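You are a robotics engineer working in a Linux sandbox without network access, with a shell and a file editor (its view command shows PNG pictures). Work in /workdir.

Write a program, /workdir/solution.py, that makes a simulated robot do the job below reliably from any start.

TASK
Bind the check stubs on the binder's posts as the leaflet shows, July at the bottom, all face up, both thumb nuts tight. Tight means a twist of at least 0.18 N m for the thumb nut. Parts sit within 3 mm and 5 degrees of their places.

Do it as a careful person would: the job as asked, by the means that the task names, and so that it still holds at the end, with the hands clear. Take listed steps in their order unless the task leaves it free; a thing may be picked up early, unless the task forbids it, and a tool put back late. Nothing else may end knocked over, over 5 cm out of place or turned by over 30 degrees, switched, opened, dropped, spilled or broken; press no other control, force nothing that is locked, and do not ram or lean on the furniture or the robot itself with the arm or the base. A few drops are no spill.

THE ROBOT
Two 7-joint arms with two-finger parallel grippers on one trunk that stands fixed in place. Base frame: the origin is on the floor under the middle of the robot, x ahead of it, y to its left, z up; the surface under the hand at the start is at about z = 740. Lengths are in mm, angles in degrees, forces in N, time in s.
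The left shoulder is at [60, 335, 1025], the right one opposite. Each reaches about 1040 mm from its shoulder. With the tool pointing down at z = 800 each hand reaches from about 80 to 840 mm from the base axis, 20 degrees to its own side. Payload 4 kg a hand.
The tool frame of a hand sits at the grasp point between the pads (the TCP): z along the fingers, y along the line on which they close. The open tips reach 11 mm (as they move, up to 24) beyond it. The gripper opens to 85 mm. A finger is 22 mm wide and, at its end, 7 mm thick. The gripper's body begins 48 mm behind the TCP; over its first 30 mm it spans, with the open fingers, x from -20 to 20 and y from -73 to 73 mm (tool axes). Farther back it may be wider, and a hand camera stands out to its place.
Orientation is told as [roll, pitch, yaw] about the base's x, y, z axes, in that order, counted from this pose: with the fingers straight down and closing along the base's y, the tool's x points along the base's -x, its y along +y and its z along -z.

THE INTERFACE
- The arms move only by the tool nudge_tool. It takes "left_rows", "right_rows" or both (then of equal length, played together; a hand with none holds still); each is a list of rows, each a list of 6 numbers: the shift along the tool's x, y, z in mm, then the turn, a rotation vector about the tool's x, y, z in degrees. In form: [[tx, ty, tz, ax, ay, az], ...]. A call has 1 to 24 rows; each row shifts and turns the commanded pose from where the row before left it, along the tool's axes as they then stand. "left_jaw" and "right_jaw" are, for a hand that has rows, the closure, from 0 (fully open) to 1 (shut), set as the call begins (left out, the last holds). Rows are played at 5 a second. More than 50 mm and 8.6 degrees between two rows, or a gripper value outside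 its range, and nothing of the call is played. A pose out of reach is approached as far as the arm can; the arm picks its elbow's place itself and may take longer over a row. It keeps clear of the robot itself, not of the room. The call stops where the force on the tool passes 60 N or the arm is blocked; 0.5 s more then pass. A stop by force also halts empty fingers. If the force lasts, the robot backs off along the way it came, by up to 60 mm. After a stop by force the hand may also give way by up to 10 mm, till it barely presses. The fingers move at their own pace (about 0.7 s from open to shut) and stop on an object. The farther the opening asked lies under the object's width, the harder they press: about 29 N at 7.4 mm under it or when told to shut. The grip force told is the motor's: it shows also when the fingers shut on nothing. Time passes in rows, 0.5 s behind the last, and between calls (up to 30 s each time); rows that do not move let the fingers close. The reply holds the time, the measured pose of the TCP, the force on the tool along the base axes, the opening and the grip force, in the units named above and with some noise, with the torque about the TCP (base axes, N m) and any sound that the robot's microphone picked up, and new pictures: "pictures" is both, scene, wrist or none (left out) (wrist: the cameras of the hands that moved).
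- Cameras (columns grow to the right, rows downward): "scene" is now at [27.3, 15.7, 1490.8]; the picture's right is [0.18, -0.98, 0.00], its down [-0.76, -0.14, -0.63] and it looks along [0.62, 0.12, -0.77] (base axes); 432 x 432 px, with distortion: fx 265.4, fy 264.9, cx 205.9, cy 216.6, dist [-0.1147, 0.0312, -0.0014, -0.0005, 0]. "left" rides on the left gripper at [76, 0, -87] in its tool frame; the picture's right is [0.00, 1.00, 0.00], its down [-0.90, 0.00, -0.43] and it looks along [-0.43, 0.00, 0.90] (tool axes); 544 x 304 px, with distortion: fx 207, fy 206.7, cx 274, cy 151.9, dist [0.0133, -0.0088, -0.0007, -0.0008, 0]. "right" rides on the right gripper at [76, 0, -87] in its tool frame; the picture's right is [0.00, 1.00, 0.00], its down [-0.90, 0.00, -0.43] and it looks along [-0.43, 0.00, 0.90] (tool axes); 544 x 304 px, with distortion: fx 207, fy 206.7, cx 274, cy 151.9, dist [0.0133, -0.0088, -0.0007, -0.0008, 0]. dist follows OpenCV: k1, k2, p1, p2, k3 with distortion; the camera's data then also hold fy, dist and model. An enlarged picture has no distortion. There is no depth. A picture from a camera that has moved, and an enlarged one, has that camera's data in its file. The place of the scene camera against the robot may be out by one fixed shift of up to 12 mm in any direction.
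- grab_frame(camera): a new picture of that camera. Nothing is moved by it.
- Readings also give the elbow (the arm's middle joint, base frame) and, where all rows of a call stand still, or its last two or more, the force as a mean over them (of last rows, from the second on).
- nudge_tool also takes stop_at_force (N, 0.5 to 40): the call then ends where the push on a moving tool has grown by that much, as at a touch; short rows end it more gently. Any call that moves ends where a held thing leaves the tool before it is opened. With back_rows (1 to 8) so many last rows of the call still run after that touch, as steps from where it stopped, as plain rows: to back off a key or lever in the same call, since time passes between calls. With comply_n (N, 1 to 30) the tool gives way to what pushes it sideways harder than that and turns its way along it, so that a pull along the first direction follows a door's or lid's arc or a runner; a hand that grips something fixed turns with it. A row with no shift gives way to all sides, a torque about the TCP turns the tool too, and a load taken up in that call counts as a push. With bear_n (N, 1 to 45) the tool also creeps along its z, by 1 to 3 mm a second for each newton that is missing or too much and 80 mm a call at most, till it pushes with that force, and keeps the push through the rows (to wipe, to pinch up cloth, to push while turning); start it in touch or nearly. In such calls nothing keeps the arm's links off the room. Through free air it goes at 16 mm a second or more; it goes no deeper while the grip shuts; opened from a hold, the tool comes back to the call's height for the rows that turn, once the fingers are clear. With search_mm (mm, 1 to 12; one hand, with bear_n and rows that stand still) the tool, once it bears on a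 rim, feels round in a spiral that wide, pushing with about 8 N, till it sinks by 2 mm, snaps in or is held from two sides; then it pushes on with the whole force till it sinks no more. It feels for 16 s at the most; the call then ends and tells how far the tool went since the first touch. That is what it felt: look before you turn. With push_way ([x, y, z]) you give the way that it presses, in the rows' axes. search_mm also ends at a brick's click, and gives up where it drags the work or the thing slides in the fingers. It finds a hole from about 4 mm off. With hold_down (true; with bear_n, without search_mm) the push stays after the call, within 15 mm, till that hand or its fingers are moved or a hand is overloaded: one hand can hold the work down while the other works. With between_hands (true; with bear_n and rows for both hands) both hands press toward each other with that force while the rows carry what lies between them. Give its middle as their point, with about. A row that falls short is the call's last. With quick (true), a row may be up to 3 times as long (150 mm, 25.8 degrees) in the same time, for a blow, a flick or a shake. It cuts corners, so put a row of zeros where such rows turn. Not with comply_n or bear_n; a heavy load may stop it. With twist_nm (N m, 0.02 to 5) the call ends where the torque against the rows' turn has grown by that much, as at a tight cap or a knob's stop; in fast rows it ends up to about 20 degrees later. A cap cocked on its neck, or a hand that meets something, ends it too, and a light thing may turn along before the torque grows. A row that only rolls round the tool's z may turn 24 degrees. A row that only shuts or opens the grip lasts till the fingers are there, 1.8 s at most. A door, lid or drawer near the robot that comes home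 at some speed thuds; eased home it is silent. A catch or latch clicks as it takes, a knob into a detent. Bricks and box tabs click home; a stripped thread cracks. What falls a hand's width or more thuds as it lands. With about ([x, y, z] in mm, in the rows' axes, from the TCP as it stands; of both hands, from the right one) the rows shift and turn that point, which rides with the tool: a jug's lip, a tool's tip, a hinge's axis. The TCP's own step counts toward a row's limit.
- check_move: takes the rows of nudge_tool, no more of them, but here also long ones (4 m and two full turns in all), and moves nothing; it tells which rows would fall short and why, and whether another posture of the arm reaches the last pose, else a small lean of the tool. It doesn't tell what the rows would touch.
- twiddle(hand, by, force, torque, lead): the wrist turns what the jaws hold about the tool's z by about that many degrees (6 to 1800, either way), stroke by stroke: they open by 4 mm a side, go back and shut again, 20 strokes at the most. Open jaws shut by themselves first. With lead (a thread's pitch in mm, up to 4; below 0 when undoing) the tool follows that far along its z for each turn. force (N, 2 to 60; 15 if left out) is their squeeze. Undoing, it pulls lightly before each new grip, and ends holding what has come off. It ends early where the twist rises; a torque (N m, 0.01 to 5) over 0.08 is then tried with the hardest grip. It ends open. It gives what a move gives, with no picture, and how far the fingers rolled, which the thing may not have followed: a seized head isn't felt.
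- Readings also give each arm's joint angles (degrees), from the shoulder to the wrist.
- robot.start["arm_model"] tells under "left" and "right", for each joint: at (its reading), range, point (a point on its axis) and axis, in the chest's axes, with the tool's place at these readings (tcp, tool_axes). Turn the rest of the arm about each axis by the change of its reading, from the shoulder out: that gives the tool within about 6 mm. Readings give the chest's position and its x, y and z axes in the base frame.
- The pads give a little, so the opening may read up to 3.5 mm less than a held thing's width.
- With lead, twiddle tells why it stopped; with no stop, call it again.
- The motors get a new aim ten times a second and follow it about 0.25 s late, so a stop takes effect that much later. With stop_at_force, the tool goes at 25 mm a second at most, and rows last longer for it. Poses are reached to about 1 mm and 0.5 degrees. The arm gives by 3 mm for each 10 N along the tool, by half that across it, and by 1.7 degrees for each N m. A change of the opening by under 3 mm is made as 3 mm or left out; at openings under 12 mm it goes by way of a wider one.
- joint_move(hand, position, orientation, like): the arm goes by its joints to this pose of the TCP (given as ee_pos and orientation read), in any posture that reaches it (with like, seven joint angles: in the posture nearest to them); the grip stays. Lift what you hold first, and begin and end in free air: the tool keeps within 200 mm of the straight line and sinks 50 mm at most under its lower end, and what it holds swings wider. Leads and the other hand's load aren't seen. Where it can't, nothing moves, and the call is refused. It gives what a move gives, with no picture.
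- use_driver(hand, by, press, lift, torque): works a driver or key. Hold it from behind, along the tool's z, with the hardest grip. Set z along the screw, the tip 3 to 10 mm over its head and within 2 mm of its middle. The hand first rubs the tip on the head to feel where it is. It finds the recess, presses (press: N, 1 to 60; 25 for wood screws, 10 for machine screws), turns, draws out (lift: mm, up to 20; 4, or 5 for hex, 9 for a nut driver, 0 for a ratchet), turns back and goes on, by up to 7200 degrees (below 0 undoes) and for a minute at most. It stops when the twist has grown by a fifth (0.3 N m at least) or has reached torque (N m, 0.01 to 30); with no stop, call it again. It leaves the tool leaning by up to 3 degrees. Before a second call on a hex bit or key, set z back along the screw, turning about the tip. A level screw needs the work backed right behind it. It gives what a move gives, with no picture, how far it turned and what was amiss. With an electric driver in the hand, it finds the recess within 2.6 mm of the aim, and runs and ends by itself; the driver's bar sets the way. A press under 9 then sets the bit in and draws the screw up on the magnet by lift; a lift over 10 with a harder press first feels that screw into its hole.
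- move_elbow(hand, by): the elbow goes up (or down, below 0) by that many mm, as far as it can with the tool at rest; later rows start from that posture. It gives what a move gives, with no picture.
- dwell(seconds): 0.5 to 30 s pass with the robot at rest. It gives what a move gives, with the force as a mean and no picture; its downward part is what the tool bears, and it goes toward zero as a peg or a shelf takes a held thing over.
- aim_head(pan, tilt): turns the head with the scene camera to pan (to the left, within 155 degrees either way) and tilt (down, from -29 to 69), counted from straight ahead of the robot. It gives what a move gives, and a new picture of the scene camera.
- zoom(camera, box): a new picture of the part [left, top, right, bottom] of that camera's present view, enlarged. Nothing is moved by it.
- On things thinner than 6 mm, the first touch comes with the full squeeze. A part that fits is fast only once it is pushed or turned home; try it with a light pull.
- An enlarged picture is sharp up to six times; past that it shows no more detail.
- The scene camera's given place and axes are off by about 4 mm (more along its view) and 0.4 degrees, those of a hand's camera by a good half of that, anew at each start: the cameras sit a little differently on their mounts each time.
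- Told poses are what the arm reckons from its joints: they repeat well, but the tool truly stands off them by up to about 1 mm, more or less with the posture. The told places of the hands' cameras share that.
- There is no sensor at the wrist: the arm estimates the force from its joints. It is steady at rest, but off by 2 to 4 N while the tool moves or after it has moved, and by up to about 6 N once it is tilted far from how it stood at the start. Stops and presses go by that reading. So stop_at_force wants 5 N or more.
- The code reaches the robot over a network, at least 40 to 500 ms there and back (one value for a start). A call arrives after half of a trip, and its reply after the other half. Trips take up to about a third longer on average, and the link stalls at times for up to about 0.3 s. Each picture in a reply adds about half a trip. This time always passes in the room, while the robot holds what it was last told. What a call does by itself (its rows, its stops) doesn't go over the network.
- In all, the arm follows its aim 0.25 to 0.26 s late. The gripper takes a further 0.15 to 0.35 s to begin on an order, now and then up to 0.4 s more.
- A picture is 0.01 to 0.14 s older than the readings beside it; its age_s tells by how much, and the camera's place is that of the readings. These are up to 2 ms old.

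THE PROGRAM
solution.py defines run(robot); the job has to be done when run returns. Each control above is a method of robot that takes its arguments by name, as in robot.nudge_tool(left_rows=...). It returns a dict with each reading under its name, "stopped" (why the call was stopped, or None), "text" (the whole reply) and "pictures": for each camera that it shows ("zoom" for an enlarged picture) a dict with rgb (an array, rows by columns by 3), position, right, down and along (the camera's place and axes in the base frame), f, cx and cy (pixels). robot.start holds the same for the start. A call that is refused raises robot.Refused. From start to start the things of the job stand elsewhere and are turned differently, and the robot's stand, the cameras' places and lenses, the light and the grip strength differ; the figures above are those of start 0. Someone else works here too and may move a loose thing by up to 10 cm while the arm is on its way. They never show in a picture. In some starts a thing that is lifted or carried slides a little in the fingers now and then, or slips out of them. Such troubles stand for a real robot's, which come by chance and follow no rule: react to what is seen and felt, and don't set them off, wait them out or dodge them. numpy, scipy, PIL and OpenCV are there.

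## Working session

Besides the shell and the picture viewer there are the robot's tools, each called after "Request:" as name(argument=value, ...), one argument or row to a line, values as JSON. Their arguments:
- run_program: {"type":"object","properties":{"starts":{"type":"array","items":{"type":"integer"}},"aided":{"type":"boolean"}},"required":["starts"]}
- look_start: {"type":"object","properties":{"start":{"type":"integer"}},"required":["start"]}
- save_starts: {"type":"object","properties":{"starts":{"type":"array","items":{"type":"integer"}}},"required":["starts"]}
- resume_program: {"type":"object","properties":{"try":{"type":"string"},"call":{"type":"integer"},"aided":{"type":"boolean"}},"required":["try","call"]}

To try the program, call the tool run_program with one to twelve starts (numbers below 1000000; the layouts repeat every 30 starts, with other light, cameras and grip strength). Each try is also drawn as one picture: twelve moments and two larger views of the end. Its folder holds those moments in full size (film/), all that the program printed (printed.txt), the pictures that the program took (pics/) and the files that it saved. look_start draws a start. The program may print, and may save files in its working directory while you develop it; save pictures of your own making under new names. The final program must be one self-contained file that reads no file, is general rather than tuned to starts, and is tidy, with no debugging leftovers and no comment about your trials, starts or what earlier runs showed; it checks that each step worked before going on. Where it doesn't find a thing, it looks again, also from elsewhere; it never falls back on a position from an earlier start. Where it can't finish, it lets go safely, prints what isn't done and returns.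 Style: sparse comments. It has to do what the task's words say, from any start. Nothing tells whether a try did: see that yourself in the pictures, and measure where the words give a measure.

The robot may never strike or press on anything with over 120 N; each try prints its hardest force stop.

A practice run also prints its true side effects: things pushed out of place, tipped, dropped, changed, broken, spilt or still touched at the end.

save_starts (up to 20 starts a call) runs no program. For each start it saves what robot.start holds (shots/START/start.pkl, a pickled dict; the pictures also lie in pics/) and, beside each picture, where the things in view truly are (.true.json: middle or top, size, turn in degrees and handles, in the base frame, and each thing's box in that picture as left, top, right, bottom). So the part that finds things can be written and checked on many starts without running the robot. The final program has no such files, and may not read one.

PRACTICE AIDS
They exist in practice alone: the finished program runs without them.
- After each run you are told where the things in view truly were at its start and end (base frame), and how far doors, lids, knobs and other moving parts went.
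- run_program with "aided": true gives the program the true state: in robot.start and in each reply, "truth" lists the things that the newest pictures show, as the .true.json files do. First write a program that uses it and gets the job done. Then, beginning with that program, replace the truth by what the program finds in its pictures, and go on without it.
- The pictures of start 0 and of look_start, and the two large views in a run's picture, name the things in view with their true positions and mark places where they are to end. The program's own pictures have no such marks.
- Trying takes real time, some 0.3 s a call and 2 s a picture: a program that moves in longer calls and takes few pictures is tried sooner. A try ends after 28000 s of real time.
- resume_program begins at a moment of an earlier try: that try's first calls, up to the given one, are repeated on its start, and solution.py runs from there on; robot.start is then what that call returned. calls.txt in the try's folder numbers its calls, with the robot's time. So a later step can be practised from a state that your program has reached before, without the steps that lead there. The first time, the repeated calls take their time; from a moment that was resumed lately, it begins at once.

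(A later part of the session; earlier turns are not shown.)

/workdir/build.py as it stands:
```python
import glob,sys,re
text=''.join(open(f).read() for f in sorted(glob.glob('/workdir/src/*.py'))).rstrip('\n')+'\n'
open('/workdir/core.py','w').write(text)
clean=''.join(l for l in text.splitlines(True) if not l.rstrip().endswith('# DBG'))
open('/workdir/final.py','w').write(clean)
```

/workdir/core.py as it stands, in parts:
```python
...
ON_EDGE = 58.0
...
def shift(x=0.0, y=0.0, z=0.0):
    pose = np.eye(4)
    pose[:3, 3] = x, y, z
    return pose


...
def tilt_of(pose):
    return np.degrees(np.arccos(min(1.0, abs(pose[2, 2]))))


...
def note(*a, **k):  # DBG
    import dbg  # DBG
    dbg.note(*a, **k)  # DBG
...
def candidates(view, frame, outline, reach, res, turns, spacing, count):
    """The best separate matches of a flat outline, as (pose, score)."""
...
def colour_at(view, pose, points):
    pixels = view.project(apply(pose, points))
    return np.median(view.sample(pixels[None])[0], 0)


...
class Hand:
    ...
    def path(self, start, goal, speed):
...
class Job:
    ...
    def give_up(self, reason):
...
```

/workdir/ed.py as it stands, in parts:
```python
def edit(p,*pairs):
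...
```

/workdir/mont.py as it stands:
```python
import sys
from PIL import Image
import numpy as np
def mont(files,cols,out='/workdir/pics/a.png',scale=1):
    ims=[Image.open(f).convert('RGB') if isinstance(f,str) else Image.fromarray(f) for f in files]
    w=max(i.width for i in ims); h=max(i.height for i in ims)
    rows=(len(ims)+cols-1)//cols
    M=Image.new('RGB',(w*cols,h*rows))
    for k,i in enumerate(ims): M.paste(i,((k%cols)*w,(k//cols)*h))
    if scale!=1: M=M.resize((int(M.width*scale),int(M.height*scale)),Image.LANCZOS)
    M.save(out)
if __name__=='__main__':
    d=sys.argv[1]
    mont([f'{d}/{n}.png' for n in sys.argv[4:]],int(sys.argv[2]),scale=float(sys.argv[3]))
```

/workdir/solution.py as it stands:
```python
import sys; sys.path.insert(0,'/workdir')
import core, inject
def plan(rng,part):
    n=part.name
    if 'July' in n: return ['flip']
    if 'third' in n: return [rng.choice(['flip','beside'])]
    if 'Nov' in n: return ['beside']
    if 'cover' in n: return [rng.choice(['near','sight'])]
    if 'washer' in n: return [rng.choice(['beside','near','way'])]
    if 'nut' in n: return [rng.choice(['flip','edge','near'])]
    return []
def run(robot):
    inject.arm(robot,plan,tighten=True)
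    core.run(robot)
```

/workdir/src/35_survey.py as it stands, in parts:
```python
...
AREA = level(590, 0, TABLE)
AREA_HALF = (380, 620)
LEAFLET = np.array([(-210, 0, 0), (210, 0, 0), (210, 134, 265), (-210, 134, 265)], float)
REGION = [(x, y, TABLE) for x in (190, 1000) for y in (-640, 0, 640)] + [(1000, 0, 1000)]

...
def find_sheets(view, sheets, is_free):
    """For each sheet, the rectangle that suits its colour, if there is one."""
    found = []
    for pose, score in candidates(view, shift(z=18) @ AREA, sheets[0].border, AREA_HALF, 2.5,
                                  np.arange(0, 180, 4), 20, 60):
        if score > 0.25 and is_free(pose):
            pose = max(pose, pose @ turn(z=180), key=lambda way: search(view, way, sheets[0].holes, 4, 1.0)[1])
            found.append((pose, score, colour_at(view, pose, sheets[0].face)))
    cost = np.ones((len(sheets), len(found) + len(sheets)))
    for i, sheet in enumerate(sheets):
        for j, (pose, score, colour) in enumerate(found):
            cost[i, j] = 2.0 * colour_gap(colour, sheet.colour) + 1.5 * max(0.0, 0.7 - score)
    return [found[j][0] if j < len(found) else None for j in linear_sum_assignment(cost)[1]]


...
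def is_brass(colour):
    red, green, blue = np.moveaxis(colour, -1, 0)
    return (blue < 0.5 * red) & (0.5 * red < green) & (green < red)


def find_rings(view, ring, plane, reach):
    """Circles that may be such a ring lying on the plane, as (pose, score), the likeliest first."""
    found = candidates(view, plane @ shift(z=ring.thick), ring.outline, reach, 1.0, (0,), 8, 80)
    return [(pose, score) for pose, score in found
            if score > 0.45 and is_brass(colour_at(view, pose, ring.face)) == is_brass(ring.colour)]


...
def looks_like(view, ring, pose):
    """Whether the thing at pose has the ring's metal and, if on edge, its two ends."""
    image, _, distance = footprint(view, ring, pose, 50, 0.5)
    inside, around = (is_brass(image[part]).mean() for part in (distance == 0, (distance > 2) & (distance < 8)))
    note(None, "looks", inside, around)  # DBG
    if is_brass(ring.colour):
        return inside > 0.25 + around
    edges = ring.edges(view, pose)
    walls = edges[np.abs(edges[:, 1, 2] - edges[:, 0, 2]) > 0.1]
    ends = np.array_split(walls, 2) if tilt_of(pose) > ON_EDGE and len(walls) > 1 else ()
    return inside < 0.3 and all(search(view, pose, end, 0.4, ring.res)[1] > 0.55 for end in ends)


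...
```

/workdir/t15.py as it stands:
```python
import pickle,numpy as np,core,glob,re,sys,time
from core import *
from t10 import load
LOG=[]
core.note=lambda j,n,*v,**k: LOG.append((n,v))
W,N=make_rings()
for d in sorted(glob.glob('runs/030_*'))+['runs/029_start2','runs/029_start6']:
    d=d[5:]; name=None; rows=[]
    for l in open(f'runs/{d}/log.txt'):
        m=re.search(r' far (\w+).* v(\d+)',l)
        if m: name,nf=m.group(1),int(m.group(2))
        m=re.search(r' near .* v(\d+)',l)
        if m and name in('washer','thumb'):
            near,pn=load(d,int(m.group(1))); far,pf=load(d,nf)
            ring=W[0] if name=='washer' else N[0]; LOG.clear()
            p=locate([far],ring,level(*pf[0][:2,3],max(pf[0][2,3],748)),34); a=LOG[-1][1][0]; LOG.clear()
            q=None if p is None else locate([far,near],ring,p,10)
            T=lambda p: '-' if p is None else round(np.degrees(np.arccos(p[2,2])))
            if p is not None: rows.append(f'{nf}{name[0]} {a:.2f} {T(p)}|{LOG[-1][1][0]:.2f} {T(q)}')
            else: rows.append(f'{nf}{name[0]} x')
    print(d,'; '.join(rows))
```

View /workdir/pics/a.png

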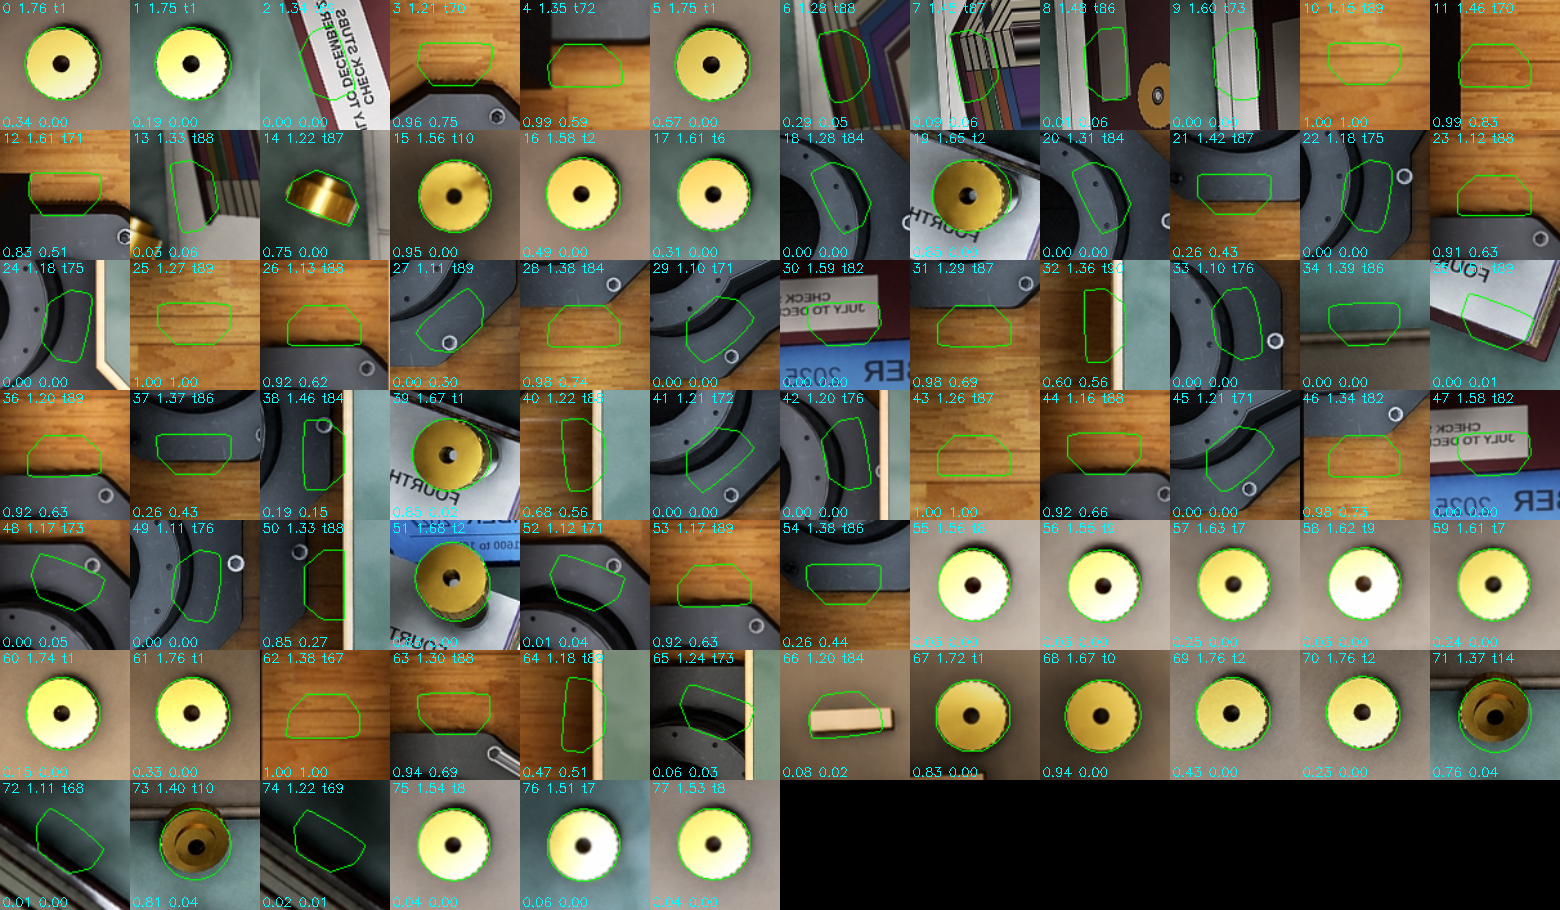

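```bash
cd /workdir && cat ed.py && python - <<'EOF'
from ed import edit
edit('35_survey.py',
('''    found = candidates(view, plane @ shift(z=ring.thick), ring.outline, reach, 1.0, (0,), 8, 80)
    return [(pose, score) for pose, score in found
            if score > 0.45 and is_brass(colour_at(view, pose, ring.face)) == is_brass(ring.colour)]
''','''    found = []
    for pose, score in candidates(view, plane @ shift(z=ring.thick), ring.outline, reach, 1.0, (0,), 8, 80):
        colour = colour_at(view, pose, ring.face)
        if score > 0.45 and (is_brass(colour) == is_brass(ring.colour) or colour[0] > GLARE):
            found.append((pose, score))
    return found
'''),
('''        return inside > 0.25 + around
''','''        return tilt_of(pose) < ON_EDGE or inside > 0.3 + 2 * around
'''),
('''AREA_HALF = (380, 620)
''','''AREA_HALF = (380, 620)
GLARE = 235
'''))
EOF
python build.py && python t15.py
```

```text
def edit(p,*pairs):
    p='/workdir/src/'+p
    s=open(p).read()
    for a,b in pairs:
        if isinstance(a,tuple):
            i=s.index(a[0]); j=s.index(a[1],i) if a[1] else len(s); s=s[:i]+b+s[j:]
        else:
            assert a in s,(p,a); s=s.replace(a,b)
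    open(p,'w').write(s)
030_start4 250w 1.61 10|1.64 1; 255w 1.84 8|1.65 2; 262w x; 267w x; 271w x; 273w x; 283w x; 286w 1.71 9|1.70 2; 291w x; 296w x; 299w 1.90 9|1.83 1; 306t 1.76 1|1.65 1; 310t 1.75 1|1.60 0; 317t 1.17 3|0.93 -; 319t x; 321t x; 325t 1.75 1|1.75 1; 339t 1.17 16|0.47 -; 341t x; 344t x; 347t x; 351t 1.22 87|1.40 89; 353t 1.56 10|1.51 1
030_start7 291w 1.90 7|1.83 2; 295w 1.90 9|1.83 1; 302w x; 304w x; 308w x; 310w x; 312w x; 316w x; 319w 1.89 1|1.85 0; 323w x; 325w x; 329w 1.50 86|0.65 -; 331w x; 334w x; 338w x; 340w 1.60 10|1.61 1; 351t 1.58 2|1.63 1; 355t 1.61 6|1.58 1; 362t x; 364t x; 370t x; 372t x; 374t x; 378t x; 380t x; 387t x; 390t x; 393t x; 395t x; 400t x; 403t x; 405t x; 408t x; 410t x; 418t x; 420t x; 422t x; 427t x; 431t x; 433t x; 437t x; 440t x; 442t 1.33 92|0.73 -; 453t x
030_start8 167w 1.87 8|1.84 1; 172w 1.89 10|1.74 1; 185w 1.92 8|1.86 1; 193w 1.89 9|1.87 0; 200t 1.56 8|1.55 0; 205t 1.55 9|1.56 0; 210t 1.63 7|1.62 1; 217t 1.62 9|1.57 2; 222t 1.61 7|1.63 2
030_start9 137w 1.90 8|1.78 1; 141w 1.91 9|1.81 1; 148w x; 152w x; 154w x; 158w 1.73 2|1.78 2; 162w 1.67 1|1.73 1; 167w x; 169w x; 176w 1.90 9|1.83 1; 183t 1.74 1|1.57 0; 188t 1.76 1|1.62 0; 196t x; 203t x; 205t x; 207t 1.72 1|1.65 1; 214t 1.67 0|1.66 1
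029_start2 117w 1.90 8|1.70 4; 124w 1.90 7|1.67 3; 130w 1.91 2|1.22 -; 133w 1.90 3|0.50 -; 136w 1.79 6|1.08 -; 145w 1.88 5|0.60 -; 148w 1.87 4|0.48 -; 151w 1.80 3|1.12 -; 160t 1.76 2|1.62 0; 167t 1.76 2|1.69 1; 174t 1.37 14|1.39 35; 185t 1.40 170|1.41 36
029_start6 149w 1.89 8|1.75 0; 154w 1.86 9|1.80 0; 162w 1.87 9|1.83 1; 169t 1.54 8|1.59 0; 174t 1.51 7|1.48 1; 182t 1.53 8|1.54 0
```

```bash
cd /workdir && cat lg.py && grep -n "v369\|v417\|v449" -B3 -A3 runs/030_start7/log.txt | cut -c1-200 | head -40
```

```text
import sys,re,glob
d=glob.glob(f'/workdir/runs/{sys.argv[1]}')[0]; t0,t1=float(sys.argv[2]),float(sys.argv[3]); skip=sys.argv[4] if len(sys.argv)>4 else 'seated|sight|tip|locate|print|colour|missed|held|miss|enter'
t=0
for l in open(d+'/log.txt'):
    m=re.match(r'\s*([\d.]+) (\S+)',l)
    if not m: continue
    if float(m.group(1))>0: t=float(m.group(1))
    if t0<=t<=t1 and not re.fullmatch(skip,m.group(2)):
        l=re.sub(r'stopped in row \d+ \(\w+ hand\): the force on the tool changed.*','TOUCH',l.strip()).replace('Trying again: ','')
        l=re.sub(r'(\d{3})\.\d',r'\1',l)
        print(l[:int(sys.argv[5]) if len(sys.argv)>5 else 150])
870-2820.1 far thumb nut - v368
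871-   0.0 locate 1.42 [575.0 61.5 841.5 -160.0 7.31] 0.99 
872-   0.0 locate 1.42 [575.0 61.5 841.5 -160.0 7.31] 0.99 
873:2824.7 far thumb nut [575.0 61.5 841.5 -160.0 7.31] v369
874-   0.0 locate 0.85 [229.4 18.7 775.3 180.0 0.48] 1.00 
875-   0.0 locate 1.23 [220.5 -22.0 752.5 -100.4 83.9] 0.11 
876-2830.0 far thumb nut [220.5 -22.0 752.5 -100.4 83.9] v370
--
998-3184.8 far thumb nut - v416
999-   0.0 locate 1.47 [574.3 61.2 840.2 -160.0 9.86] 0.99 
1000-   0.0 locate 1.47 [574.3 61.2 840.2 -160.0 9.86] 0.99 
1001:3189.4 far thumb nut [574.3 61.2 840.2 -160.0 9.86] v417
1002-   0.0 locate 0.77 [301.5 447.3 761.8 171.0 4.09] 1.00 
1003-   0.0 locate 1.18 [297.3 474.3 758.4 -89.5 87.5] 0.04 
1004-3195.3 far thumb nut [297.3 474.3 758.4 -89.5 87.5] v418
--
1084-3439.0 far thumb nut - v448
1085-   0.0 locate 1.40 [575.1 59.5 840.8 -159.1 12.5] 0.98 
1086-   0.0 locate 1.40 [575.1 59.5 840.8 -159.1 12.5] 0.98 
1087:3444.1 far thumb nut [575.1 59.5 840.8 -159.1 12.5] v449
1088-   0.0 locate 0.65 [261.4 -329.7 763.9 96.3 1.59] 1.00 
1089-   0.0 locate 0.99 [258.8 -326.5 761.7 177.5 81.1] 0.16 
1090-3454.8 far thumb nut - v450
```

```bash
cd /workdir && ls runs | tr '\n' ' '; nproc; cp solution.py stub_inject.py; cat > stub_plain.py <<'EOF'
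import sys; sys.path.insert(0,'/workdir')
import core
def run(robot):
    job=core.Job(robot)
    import builtins
    def p(*a):
        builtins.print(*a); core.note(job,'PRINT',*a)
    core.print=p
    try:
        job.run()
    except (core.Trouble, robot.Refused) as trouble:
        job.give_up(trouble)
EOF
cp stub_plain.py solution.py
```

```text
002_start1 004_start2 005_start2 006_start2 007_start2 008_start2 009_start0 010_start0 011_start0 012_start0 013_start0 014_start0 015_start0 016_start0 017_start0 018_start0 019_start0 020_start0 021_start0 022_start0 023_start30 023_start48 024_start61 024_start63 024_start65 024_start66 024_start69 024_start74 024_start76 024_start79 024_start86 024_start89 025_start0 025_start18 026_start0 026_start18 027_start0 027_start18 027_start29 027_start3 028_start0 028_start14 028_start16 028_start18 028_start29 028_start3 029_start1 029_start2 029_start4 029_start5 029_start6 029_start7 030_start4 030_start7 030_start8 030_start9 2
```

Request:
run_program(
  starts=[10,11,12,13,15,17,19,20],
  aided=true,
)

```text
start 10: the program ran to its end; ended at 1123 s after 614 calls; force stops 0; side effects: none; picture: runs/031_start10/film.png
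truly, at the start (base frame, mm): binder back middle [520.0, -6.0, 790.0], turned -78.0 degrees; july stub bundle middle [507.0, -341.0, 757.0], turned -91.0 degrees; august stub bundle middle [422.0, 351.0, 757.0], turned -95.0 degrees; september stub bundle middle [424.0, -182.0, 757.0], turned -95.0 degrees; third quarter divider middle [501.0, 184.0, 753.0], turned -92.0 degrees; october stub bundle middle [514.0, 344.0, 757.0], turned -94.0 degrees; november stub bundle middle [416.0, -335.0, 757.0], turned -94.0 degrees; december stub bundle middle [410.0, 198.0, 757.0], turned -98.0 degrees; fourth quarter divider middle [516.0, -193.0, 753.0], turned -91.0 degrees; binder cover middle [605.0, 337.0, 754.0], turned -95.0 degrees; post washer middle [666.0, 226.0, 743.0], turned -137.0 degrees; post washer middle [701.0, 311.0, 743.0], turned 101.0 degrees; thumb nut middle [614.0, -138.0, 751.0], turned -35.0 degrees; thumb nut middle [581.0, -286.0, 751.0], turned 68.0 degrees; right stub tray middle [512.0, -267.0, 746.0], turned -93.0 degrees; left stub tray middle [507.0, 264.0, 746.0], turned -95.0 degrees
truly, at the end (base frame, mm): binder back middle [523.0, -5.0, 790.0], turned -82.0 degrees; july stub bundle middle [523.0, -5.0, 753.0], turned -82.0 degrees; august stub bundle middle [523.0, -5.0, 764.0], turned -82.0 degrees; september stub bundle middle [523.0, -5.0, 775.0], turned -82.0 degrees; third quarter divider middle [525.0, -10.0, 781.0], turned -82.0 degrees; october stub bundle middle [524.0, -4.0, 788.0], turned -82.0 degrees; november stub bundle middle [523.0, -5.0, 799.0], turned -82.0 degrees; december stub bundle middle [523.0, -4.0, 810.0], turned -82.0 degrees; fourth quarter divider middle [524.0, -11.0, 816.0], turned -82.0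 degrees; binder cover middle [523.0, -5.0, 819.0], turned -82.0 degrees; post washer middle [545.0, -42.0, 824.0], turned -168.0 degrees; post washer middle [534.0, 37.0, 824.0], turned 68.0 degrees; thumb nut middle [545.0, -42.0, 834.0], turned -166.0 degrees; thumb nut middle [534.0, 37.0, 834.0], turned 1.0 degrees; left stub tray middle [507.0, 264.0, 746.0], turned -95.0 degrees; right stub tray middle [512.0, -267.0, 746.0], turned -93.0 degrees

start 11: the program ran to its end; ended at 862 s after 553 calls; force stops 0; side effects: none; picture: runs/031_start11/film.png
truly, at the start (base frame, mm): binder back middle [549.0, 59.0, 790.0], turned -96.0 degrees; july stub bundle middle [566.0, -326.0, 757.0], turned -93.0 degrees; august stub bundle middle [470.0, 387.0, 757.0], turned -89.0 degrees; september stub bundle middle [489.0, -164.0, 757.0], turned -97.0 degrees; third quarter divider middle [564.0, 228.0, 753.0], turned -86.0 degrees; october stub bundle middle [562.0, 388.0, 757.0], turned -88.0 degrees; november stub bundle middle [475.0, -318.0, 757.0], turned -96.0 degrees; december stub bundle middle [472.0, 233.0, 757.0], turned -92.0 degrees; fourth quarter divider middle [581.0, -179.0, 753.0], turned -93.0 degrees; binder cover middle [654.0, 389.0, 754.0], turned -89.0 degrees; post washer middle [691.0, 243.0, 747.0], turned 95.0 degrees; post washer middle [780.0, 324.0, 743.0], turned -145.0 degrees; thumb nut middle [714.0, -166.0, 751.0], turned -50.0 degrees; thumb nut middle [643.0, -244.0, 751.0], turned -124.0 degrees; right stub tray middle [574.0, -253.0, 746.0], turned -95.0 degrees; left stub tray middle [563.0, 308.0, 746.0], turned -89.0 degrees
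truly, at the end (base frame, mm): binder back middle [549.0, 59.0, 790.0], turned -96.0 degrees; july stub bundle middle [549.0, 59.0, 753.0], turned -96.0 degrees; august stub bundle middle [548.0, 59.0, 764.0], turned -95.0 degrees; september stub bundle middle [549.0, 60.0, 775.0], turned -95.0 degrees; third quarter divider middle [548.0, 54.0, 782.0], turned -95.0 degrees; october stub bundle middle [548.0, 60.0, 788.0], turned -96.0 degrees; november stub bundle middle [549.0, 59.0, 799.0], turned -95.0 degrees; december stub bundle middle [549.0, 59.0, 810.0], turned -96.0 degrees; fourth quarter divider middle [599.0, -178.0, 751.0], turned -95.0 degrees; binder cover middle [654.0, 389.0, 754.0], turned -89.0 degrees; thumb nut middle [714.0, -166.0, 751.0], turned -50.0 degrees; thumb nut middle [643.0, -244.0, 751.0], turned -124.0 degrees; left stub tray middle [563.0, 308.0, 746.0], turned -89.0 degrees; right stub tray middle [574.0, -253.0, 746.0], turned -96.0 degrees
Trying again: the July stubs is not in place
Trying again: stopped in row 8 (left hand): the held thing left the tool; the commanded pose is now the measured one
Trying again: the way to the October stubs is blocked
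Trying again: the way to the October stubs is blocked
Trying again: there was no room to take the October stubs
Trying again: the way to the October stubs is blocked
Trying again: the way to the October stubs is blocked
Trying again: there was no room to take the October stubs
Trying again: no grip on the fourth quarter divider
Trying again: no grip on the fourth quarter divider
Trying again: there was no room to take the fourth quarter divider
Trying again: no grip on the fourth quarter divider
Trying again: no grip on the fourth quarter divider
Trying again: there was no room to take the fourth quarter divider
Trying again: no grip on the fourth quarter divider
Trying again: no grip on the fourth quarter divider
Trying again: there was no room to take the fourth quarter divider
Trying again: no grip on the fourth quarter divider
Stopped: the fourth quarter divider could not be put on
Not done: putting on the fourth quarter divider
Not done: putting on the cover
Not done: putting on the washer
Not done: putting on the washer
Not done: putting on the thumb nut
Not done: putting on the thumb nut
Not done: tightening a thumb nut
Not done: tightening a thumb nut

start 12: the program ran to its end; ended at 1448 s after 779 calls; force stops 0; side effects: none; picture: runs/031_start12/film.png
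truly, at the start (base frame, mm): binder back middle [481.0, 83.0, 790.0], turned 173.0 degrees; july stub bundle middle [467.0, -263.0, 757.0], turned -91.0 degrees; august stub bundle middle [367.0, 393.0, 757.0], turned -88.0 degrees; september stub bundle middle [383.0, -105.0, 757.0], turned -95.0 degrees; third quarter divider middle [465.0, 236.0, 753.0], turned -85.0 degrees; october stub bundle middle [459.0, 396.0, 757.0], turned -87.0 degrees; november stub bundle middle [375.0, -259.0, 757.0], turned -94.0 degrees; december stub bundle middle [373.0, 239.0, 757.0], turned -91.0 degrees; fourth quarter divider middle [475.0, -116.0, 753.0], turned -91.0 degrees; binder cover middle [551.0, 400.0, 754.0], turned -88.0 degrees; post washer middle [562.0, 326.0, 747.0], turned 84.0 degrees; post washer middle [586.0, 229.0, 747.0], turned 6.0 degrees; thumb nut middle [600.0, -164.0, 751.0], turned -34.0 degrees; thumb nut middle [561.0, -257.0, 751.0], turned -18.0 degrees; right stub tray middle [471.0, -189.0, 746.0], turned -93.0 degrees; left stub tray middle [462.0, 316.0, 746.0], turned -88.0 degrees
truly, at the end (base frame, mm): binder back middle [483.0, 84.0, 790.0], turned 171.0 degrees; july stub bundle middle [483.0, 83.0, 753.0], turned 171.0 degrees; august stub bundle middle [483.0, 84.0, 764.0], turned 171.0 degrees; september stub bundle middle [482.0, 83.0, 775.0], turned 171.0 degrees; third quarter divider middle [477.0, 84.0, 781.0], turned 170.0 degrees; october stub bundle middle [482.0, 84.0, 788.0], turned 171.0 degrees; november stub bundle middle [482.0, 83.0, 799.0], turned 171.0 degrees; december stub bundle middle [482.0, 84.0, 810.0], turned 171.0 degrees; fourth quarter divider middle [476.0, 84.0, 816.0], turned 170.0 degrees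; binder cover middle [483.0, 83.0, 819.0], turned 170.0 degrees; post washer middle [440.0, 75.0, 824.0], turned 44.0 degrees; post washer middle [520.0, 61.0, 824.0], turned -14.0 degrees; thumb nut middle [441.0, 74.0, 834.0], turned -151.0 degrees; thumb nut middle [520.0, 61.0, 834.0], turned -86.0 degrees; left stub tray middle [462.0, 316.0, 746.0], turned -88.0 degrees; right stub tray middle [471.0, -189.0, 746.0], turned -93.0 degrees
Trying again: the July stubs is not in place

start 13: the program ran to its end; ended at 1139 s after 660 calls; force stops 0; side effects: none; picture: runs/031_start13/film.png
truly, at the start (base frame, mm): binder back middle [449.0, -85.0, 790.0], turned -78.0 degrees; july stub bundle middle [471.0, -451.0, 757.0], turned -86.0 degrees; august stub bundle middle [378.0, 250.0, 757.0], turned -90.0 degrees; september stub bundle middle [373.0, -300.0, 757.0], turned -90.0 degrees; third quarter divider middle [470.0, 90.0, 753.0], turned -87.0 degrees; october stub bundle middle [470.0, 250.0, 757.0], turned -89.0 degrees; november stub bundle middle [379.0, -454.0, 757.0], turned -89.0 degrees; december stub bundle middle [378.0, 96.0, 757.0], turned -93.0 degrees; fourth quarter divider middle [466.0, -303.0, 753.0], turned -86.0 degrees; binder cover middle [562.0, 250.0, 754.0], turned -90.0 degrees; post washer middle [605.0, 204.0, 747.0], turned 59.0 degrees; post washer middle [631.0, 115.0, 743.0], turned 55.0 degrees; thumb nut middle [592.0, -345.0, 751.0], turned -140.0 degrees; thumb nut middle [540.0, -485.0, 751.0], turned -75.0 degrees; right stub tray middle [468.0, -377.0, 746.0], turned -88.0 degrees; left stub tray middle [470.0, 170.0, 746.0], turned -90.0 degrees
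truly, at the end (base frame, mm): binder back middle [451.0, -83.0, 790.0], turned -81.0 degrees; july stub bundle middle [451.0, -83.0, 753.0], turned -81.0 degrees; august stub bundle middle [451.0, -83.0, 764.0], turned -81.0 degrees; september stub bundle middle [451.0, -82.0, 775.0], turned -82.0 degrees; third quarter divider middle [452.0, -89.0, 781.0], turned -82.0 degrees; october stub bundle middle [451.0, -83.0, 788.0], turned -82.0 degrees; november stub bundle middle [451.0, -83.0, 799.0], turned -81.0 degrees; december stub bundle middle [451.0, -82.0, 810.0], turned -81.0 degrees; fourth quarter divider middle [452.0, -89.0, 816.0], turned -82.0 degrees; binder cover middle [451.0, -83.0, 819.0], turned -81.0 degrees; post washer middle [461.0, -41.0, 824.0], turned 28.0 degrees; post washer middle [473.0, -120.0, 824.0], turned 38.0 degrees; thumb nut middle [473.0, -120.0, 834.0], turned 117.0 degrees; thumb nut middle [461.0, -41.0, 834.0], turned -137.0 degrees; right stub tray middle [468.0, -377.0, 746.0], turned -88.0 degrees; left stub tray middle [470.0, 170.0, 746.0], turned -90.0 degrees
Trying again: the September stubs is not in place

start 15: the program ran to its end; ended at 583 s after 400 calls; force stops 0; side effects: none; picture: runs/031_start15/film.png
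truly, at the start (base frame, mm): binder back middle [447.0, -125.0, 790.0], turned -146.0 degrees; july stub bundle middle [463.0, -470.0, 757.0], turned -89.0 degrees; august stub bundle middle [378.0, 250.0, 757.0], turned -90.0 degrees; september stub bundle middle [375.0, -313.0, 757.0], turned -93.0 degrees; third quarter divider middle [470.0, 90.0, 753.0], turned -87.0 degrees; october stub bundle middle [470.0, 250.0, 757.0], turned -89.0 degrees; november stub bundle middle [371.0, -467.0, 757.0], turned -92.0 degrees; december stub bundle middle [378.0, 96.0, 757.0], turned -93.0 degrees; fourth quarter divider middle [467.0, -322.0, 753.0], turned -89.0 degrees; binder cover middle [562.0, 250.0, 754.0], turned -90.0 degrees; post washer middle [655.0, 240.0, 743.0], turned -14.0 degrees; post washer middle [569.0, 54.0, 747.0], turned 76.0 degrees; thumb nut middle [570.0, -318.0, 751.0], turned 99.0 degrees; thumb nut middle [579.0, -410.0, 751.0], turned 151.0 degrees; right stub tray middle [465.0, -396.0, 746.0], turned -91.0 degrees; left stub tray middle [470.0, 170.0, 746.0], turned -90.0 degrees
truly, at the end (base frame, mm): binder back middle [448.0, -125.0, 790.0], turned -146.0 degrees; july stub bundle middle [447.0, -125.0, 753.0], turned -146.0 degrees; august stub bundle middle [448.0, -124.0, 764.0], turned -147.0 degrees; september stub bundle middle [448.0, -125.0, 775.0], turned -147.0 degrees; third quarter divider middle [443.0, -128.0, 782.0], turned -146.0 degrees; october stub bundle middle [448.0, -125.0, 788.0], turned -147.0 degrees; november stub bundle middle [448.0, -125.0, 799.0], turned -146.0 degrees; december stub bundle middle [448.0, -125.0, 810.0], turned -146.0 degrees; fourth quarter divider middle [462.0, -308.0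, 750.0], turned -149.0 degrees; binder cover middle [562.0, 250.0, 754.0], turned -90.0 degrees; post washer middle [655.0, 240.0, 743.0], turned -14.0 degrees; post washer middle [569.0, 54.0, 747.0], turned 76.0 degrees; thumb nut middle [570.0, -318.0, 751.0], turned 99.0 degrees; thumb nut middle [579.0, -410.0, 751.0], turned 151.0 degrees; right stub tray middle [465.0, -396.0, 746.0], turned -91.0 degrees; left stub tray middle [470.0, 170.0, 746.0], turned -90.0 degrees
Trying again: stopped in row 11 (right hand): the held thing left the tool; the commanded pose is now the measured one
Trying again: the way to the fourth quarter divider is blocked
Trying again: the way to the fourth quarter divider is blocked
Trying again: there was no room to take the fourth quarter divider
Trying again: the way to the fourth quarter divider is blocked
Trying again: the way to the fourth quarter divider is blocked
Trying again: there was no room to take the fourth quarter divider
Trying again: the way to the fourth quarter divider is blocked
Trying again: the way to the fourth quarter divider is blocked
Trying again: there was no room to take the fourth quarter divider
Stopped: the fourth quarter divider could not be put on
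Not done: putting on the fourth quarter divider
Not done: putting on the cover
Not done: putting on the washer
Not done: putting on the washer
Not done: putting on the thumb nut
Not done: putting on the thumb nut
Not done: tightening a thumb nut
Not done: tightening a thumb nut

start 17: the program ran to its end; ended at 1171 s after 632 calls; force stops 0; side effects: none; picture: runs/031_start17/film.png
truly, at the start (base frame, mm): binder back middle [502.0, 54.0, 790.0], turned 46.0 degrees; july stub bundle middle [500.0, -296.0, 757.0], turned -93.0 degrees; august stub bundle middle [428.0, 400.0, 757.0], turned -90.0 degrees; september stub bundle middle [422.0, -134.0, 757.0], turned -97.0 degrees; third quarter divider middle [520.0, 240.0, 753.0], turned -87.0 degrees; october stub bundle middle [520.0, 400.0, 757.0], turned -89.0 degrees; november stub bundle middle [408.0, -287.0, 757.0], turned -96.0 degrees; december stub bundle middle [428.0, 246.0, 757.0], turned -93.0 degrees; fourth quarter divider middle [513.0, -148.0, 753.0], turned -93.0 degrees; binder cover middle [612.0, 400.0, 754.0], turned -90.0 degrees; post washer middle [636.0, 237.0, 747.0], turned 31.0 degrees; post washer middle [691.0, 265.0, 743.0], turned 55.0 degrees; thumb nut middle [644.0, -140.0, 751.0], turned 44.0 degrees; thumb nut middle [580.0, -206.0, 751.0], turned 21.0 degrees; right stub tray middle [506.0, -222.0, 746.0], turned -95.0 degrees; left stub tray middle [520.0, 320.0, 746.0], turned -90.0 degrees
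truly, at the end (base frame, mm): binder back middle [501.0, 54.0, 790.0], turned 43.0 degrees; july stub bundle middle [501.0, 53.0, 753.0], turned 43.0 degrees; august stub bundle middle [501.0, 53.0, 764.0], turned 44.0 degrees; september stub bundle middle [502.0, 53.0, 775.0], turned 43.0 degrees; third quarter divider middle [506.0, 57.0, 781.0], turned 43.0 degrees; october stub bundle middle [501.0, 53.0, 788.0], turned 44.0 degrees; november stub bundle middle [502.0, 53.0, 799.0], turned 43.0 degrees; december stub bundle middle [501.0, 53.0, 810.0], turned 43.0 degrees; fourth quarter divider middle [506.0, 58.0, 816.0], turned 43.0 degrees; binder cover middle [501.0, 53.0, 819.0], turned 43.0 degrees; post washer middle [461.0, 38.0, 824.0], turned 2.0 degrees; post washer middle [519.0, 92.0, 824.0], turned 17.0 degrees; thumb nut middle [519.0, 93.0, 834.0], turned -69.0 degrees; thumb nut middle [461.0, 38.0, 834.0], turned -67.0 degrees; left stub tray middle [520.0, 320.0, 746.0], turned -90.0 degrees; right stub tray middle [506.0, -222.0, 746.0], turned -95.0 degrees

start 19: the program ran to its end; ended at 1420 s after 739 calls; force stops 0; side effects: none; picture: runs/031_start19/film.png
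truly, at the start (base frame, mm): binder back middle [417.0, 53.0, 790.0], turned 3.0 degrees; july stub bundle middle [414.0, -316.0, 757.0], turned -85.0 degrees; august stub bundle middle [329.0, 399.0, 757.0], turned -91.0 degrees; september stub bundle middle [312.0, -168.0, 757.0], turned -89.0 degrees; third quarter divider middle [419.0, 238.0, 753.0], turned -88.0 degrees; october stub bundle middle [421.0, 398.0, 757.0], turned -90.0 degrees; november stub bundle middle [322.0, -322.0, 757.0], turned -88.0 degrees; december stub bundle middle [326.0, 246.0, 757.0], turned -94.0 degrees; fourth quarter divider middle [405.0, -169.0, 753.0], turned -85.0 degrees; binder cover middle [513.0, 396.0, 754.0], turned -91.0 degrees; post washer middle [548.0, 276.0, 747.0], turned -79.0 degrees; post washer middle [518.0, 181.0, 747.0], turned 103.0 degrees; thumb nut middle [527.0, -141.0, 751.0], turned -102.0 degrees; thumb nut middle [510.0, -233.0, 751.0], turned -42.0 degrees; right stub tray middle [409.0, -242.0, 746.0], turned -87.0 degrees; left stub tray middle [420.0, 318.0, 746.0], turned -91.0 degrees
truly, at the end (base frame, mm): binder back middle [421.0, 53.0, 790.0], turned 2.0 degrees; july stub bundle middle [420.0, 54.0, 753.0], turned 2.0 degrees; august stub bundle middle [421.0, 54.0, 764.0], turned 1.0 degrees; september stub bundle middle [421.0, 54.0, 775.0], turned 1.0 degrees; third quarter divider middle [427.0, 53.0, 781.0], turned 1.0 degrees; october stub bundle middle [420.0, 53.0, 788.0], turned 2.0 degrees; november stub bundle middle [421.0, 54.0, 799.0], turned 2.0 degrees; december stub bundle middle [420.0, 53.0, 810.0], turned 2.0 degrees; fourth quarter divider middle [427.0, 53.0, 816.0], turned 2.0 degrees; binder cover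 middle [421.0, 53.0, 819.0], turned 2.0 degrees; post washer middle [461.0, 70.0, 824.0], turned -102.0 degrees; post washer middle [380.0, 68.0, 824.0], turned 80.0 degrees; thumb nut middle [460.0, 71.0, 834.0], turned 129.0 degrees; thumb nut middle [380.0, 68.0, 834.0], turned -96.0 degrees; left stub tray middle [420.0, 318.0, 746.0], turned -91.0 degrees; right stub tray middle [409.0, -242.0, 746.0], turned -87.0 degrees
Trying again: the July stubs is not in place

start 20: the program ran to its end; ended at 101 s after 72 calls; force stops 0; side effects: none; picture: runs/031_start20/film.png
truly, at the start (base frame, mm): binder back middle [524.0, 24.0, 790.0], turned -7.0 degrees; july stub bundle middle [524.0, -314.0, 757.0], turned -85.0 degrees; august stub bundle middle [445.0, 421.0, 757.0], turned -97.0 degrees; september stub bundle middle [425.0, -164.0, 757.0], turned -89.0 degrees; third quarter divider middle [517.0, 251.0, 753.0], turned -94.0 degrees; october stub bundle middle [537.0, 410.0, 757.0], turned -96.0 degrees; november stub bundle middle [432.0, -318.0, 757.0], turned -88.0 degrees; december stub bundle middle [426.0, 268.0, 757.0], turned -100.0 degrees; fourth quarter divider middle [518.0, -166.0, 753.0], turned -85.0 degrees; binder cover middle [628.0, 398.0, 754.0], turned -97.0 degrees; post washer middle [631.0, 310.0, 747.0], turned -111.0 degrees; post washer middle [650.0, 249.0, 747.0], turned 160.0 degrees; thumb nut middle [611.0, -124.0, 751.0], turned 142.0 degrees; thumb nut middle [612.0, -228.0, 751.0], turned 108.0 degrees; right stub tray middle [521.0, -240.0, 746.0], turned -87.0 degrees; left stub tray middle [527.0, 330.0, 746.0], turned -97.0 degrees
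truly, at the end (base frame, mm): binder back middle [524.0, 24.0, 790.0], turned -7.0 degrees; july stub bundle middle [524.0, -314.0, 757.0], turned -85.0 degrees; august stub bundle middle [445.0, 421.0, 757.0], turned -97.0 degrees; september stub bundle middle [425.0, -164.0, 757.0], turned -89.0 degrees; third quarter divider middle [517.0, 251.0, 753.0], turned -94.0 degrees; october stub bundle middle [537.0, 410.0, 757.0], turned -96.0 degrees; november stub bundle middle [432.0, -318.0, 757.0], turned -88.0 degrees; december stub bundle middle [426.0, 268.0, 757.0], turned -100.0 degrees; fourth quarter divider middle [518.0, -166.0, 753.0], turned -85.0 degrees; binder cover middle [628.0, 398.0, 754.0], turned -97.0 degrees; post washer middle [631.0, 310.0, 747.0], turned -111.0 degrees; post washer middle [650.0, 249.0, 747.0], turned 160.0 degrees; thumb nut middle [611.0, -124.0, 751.0], turned 142.0 degrees; thumb nut middle [612.0, -228.0, 751.0], turned 108.0 degrees; left stub tray middle [527.0, 330.0, 746.0], turned -97.0 degrees; right stub tray middle [521.0, -240.0, 746.0], turned -87.0 degrees
Stopped: the posts are not to be seen
Not done: putting on the July stubs
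Not done: putting on the August stubs
Not done: putting on the September stubs
Not done: putting on the third quarter divider
Not done: putting on the October stubs
Not done: putting on the November stubs
Not done: putting on the December stubs
Not done: putting on the fourth quarter divider
Not done: putting on the cover
Not done: putting on the washer
Not done: putting on the washer
Not done: putting on the thumb nut
Not done: putting on the thumb nut
Not done: tightening a thumb nut
Not done: tightening a thumb nut
```

```bash
cd /workdir && cat runs/031_start20/log.txt | cut -c1-150 | head -70; cat m.py
```

```text
   0.0 binder [518.2 42.3 840.0 -6.50 0.00] 0.75 v001
  16.5 sight [523.7 23.5 747.5 -6.08 0.00] 0.70 0.63 v002
  21.2 tip [484.5 44.8 840.0 -6.08 0.00] 0.70 v003
  21.2 tip [564.6 34.9 840.0 -6.08 0.00] 0.91 v004
  24.9 tip [484.9 44.6 840.0 -7.06 0.00] 0.85 v005
  24.9 tip [564.7 34.9 840.0 -7.06 0.00] 0.56 v006
  28.6 tip [484.0 44.6 840.0 -6.94 0.00] 0.65 v007
  28.6 tip [564.4 34.7 840.0 -6.94 0.00] 0.76 v008
  32.3 tip [484.5 44.9 840.0 -7.07 0.00] 0.85 v009
  32.3 tip [564.6 35.0 840.0 -7.07 0.00] 0.68 v010
  32.3 calib [-0.47 -0.88 1.28 -0.30 0.23 0.09 524.5 39.8 -7.08] 8 0.20 
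  40.7 sight [519.7 21.8 747.5 -6.88 0.00] 0.75 0.60 v011
  46.0 tip [488.2 43.0 840.0 -6.88 0.00] 0.66 v012
  46.0 tip [563.3 35.3 840.0 -6.88 0.00] 0.55 v013
  49.7 tip [483.1 40.8 840.0 -5.83 0.00] 0.72 v014
  49.7 tip [564.9 31.1 840.0 -5.83 0.00] 0.59 v015
  53.4 tip [480.2 45.7 840.0 -6.76 0.00] 0.62 v016
  53.4 tip [562.3 35.9 840.0 -6.76 0.00] 0.62 v017
  57.0 tip [482.9 40.4 840.0 -6.79 0.00] 0.72 v018
  57.0 tip [564.9 30.5 840.0 -6.79 0.00] 0.61 v019
  57.0 calib [-1.02 -4.13 2.52 -0.20 0.07 0.07 525.1 39.3 -6.89] 8 5.55 
  60.6 sight [519.7 21.8 747.5 -6.82 0.00] 0.74 0.56 v020
  65.8 tip [488.0 43.1 840.0 -6.82 0.00] 0.61 v021
  65.8 tip [563.5 35.2 840.0 -6.82 0.00] 0.59 v022
  69.5 tip [483.7 40.4 840.0 -5.98 0.00] 0.62 v023
  69.5 tip [565.2 31.0 840.0 -5.98 0.00] 0.53 v024
  73.2 tip [480.3 45.8 840.0 -6.64 0.00] 0.59 v025
  73.2 tip [562.5 36.1 840.0 -6.64 0.00] 0.56 v026
  76.8 tip [483.1 40.7 840.0 -6.74 0.00] 0.73 v027
  76.8 tip [565.3 30.9 840.0 -6.74 0.00] 0.66 v028
  76.8 calib [0.63 -3.20 2.52 0.16 -0.62 -0.03 525.2 39.4 -6.88] 8 5.55 
  80.4 sight [518.4 22.0 747.5 -6.85 0.00] 0.74 0.55 v029
  85.7 tip [479.9 48.6 840.0 -6.85 0.00] 0.41 v030
  89.2 tip [483.3 40.5 840.0 -6.85 0.00] 0.67 v031
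  89.2 tip [564.9 30.9 840.0 -6.85 0.00] 0.61 v032
  92.9 tip [480.4 45.6 840.0 -6.66 0.00] 0.60 v033
  92.9 tip [562.4 35.9 840.0 -6.66 0.00] 0.59 v034
  96.6 tip [482.8 40.3 840.0 -6.74 0.00] 0.72 v035
  96.6 tip [565.1 30.4 840.0 -6.74 0.00] 0.65 v036
  96.6 calib [-0.87 -3.57 2.62 0.06 0.03 0.03 525.2 39.2 -6.78] 6 0.18 
  96.6 PRINT Stopped: the posts are not to be seen 
  96.6 PRINT Not done: putting on the July stubs 
  96.6 PRINT Not done: putting on the August stubs 
  96.6 PRINT Not done: putting on the September stubs 
  96.6 PRINT Not done: putting on the third quarter divider 
  96.6 PRINT Not done: putting on the October stubs 
  96.6 PRINT Not done: putting on the November stubs 
  96.6 PRINT Not done: putting on the December stubs 
  96.6 PRINT Not done: putting on the fourth quarter divider 
  96.6 PRINT Not done: putting on the cover 
  96.6 PRINT Not done: putting on the washer 
  96.6 PRINT Not done: putting on the washer 
  96.6 PRINT Not done: putting on the thumb nut 
  96.6 PRINT Not done: putting on the thumb nut 
  96.6 PRINT Not done: tightening a thumb nut 
  96.6 PRINT Not done: tightening a thumb nut 
import sys,glob
from mont import mont
d=glob.glob(f'/workdir/runs/{sys.argv[1]}')[0]
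fs=[glob.glob(f'{d}/v{int(n):03d}_*.jpg')[0] if n.isdigit() else f'{d}/{n}' for n in sys.argv[4:]]
mont(fs,int(sys.argv[2]),scale=float(sys.argv[3]))
```

```bash
cd /workdir && python m.py 031_start20 3 0.9 11 12 13 14 15 16 17 30 31
```

```text
(no output)
```

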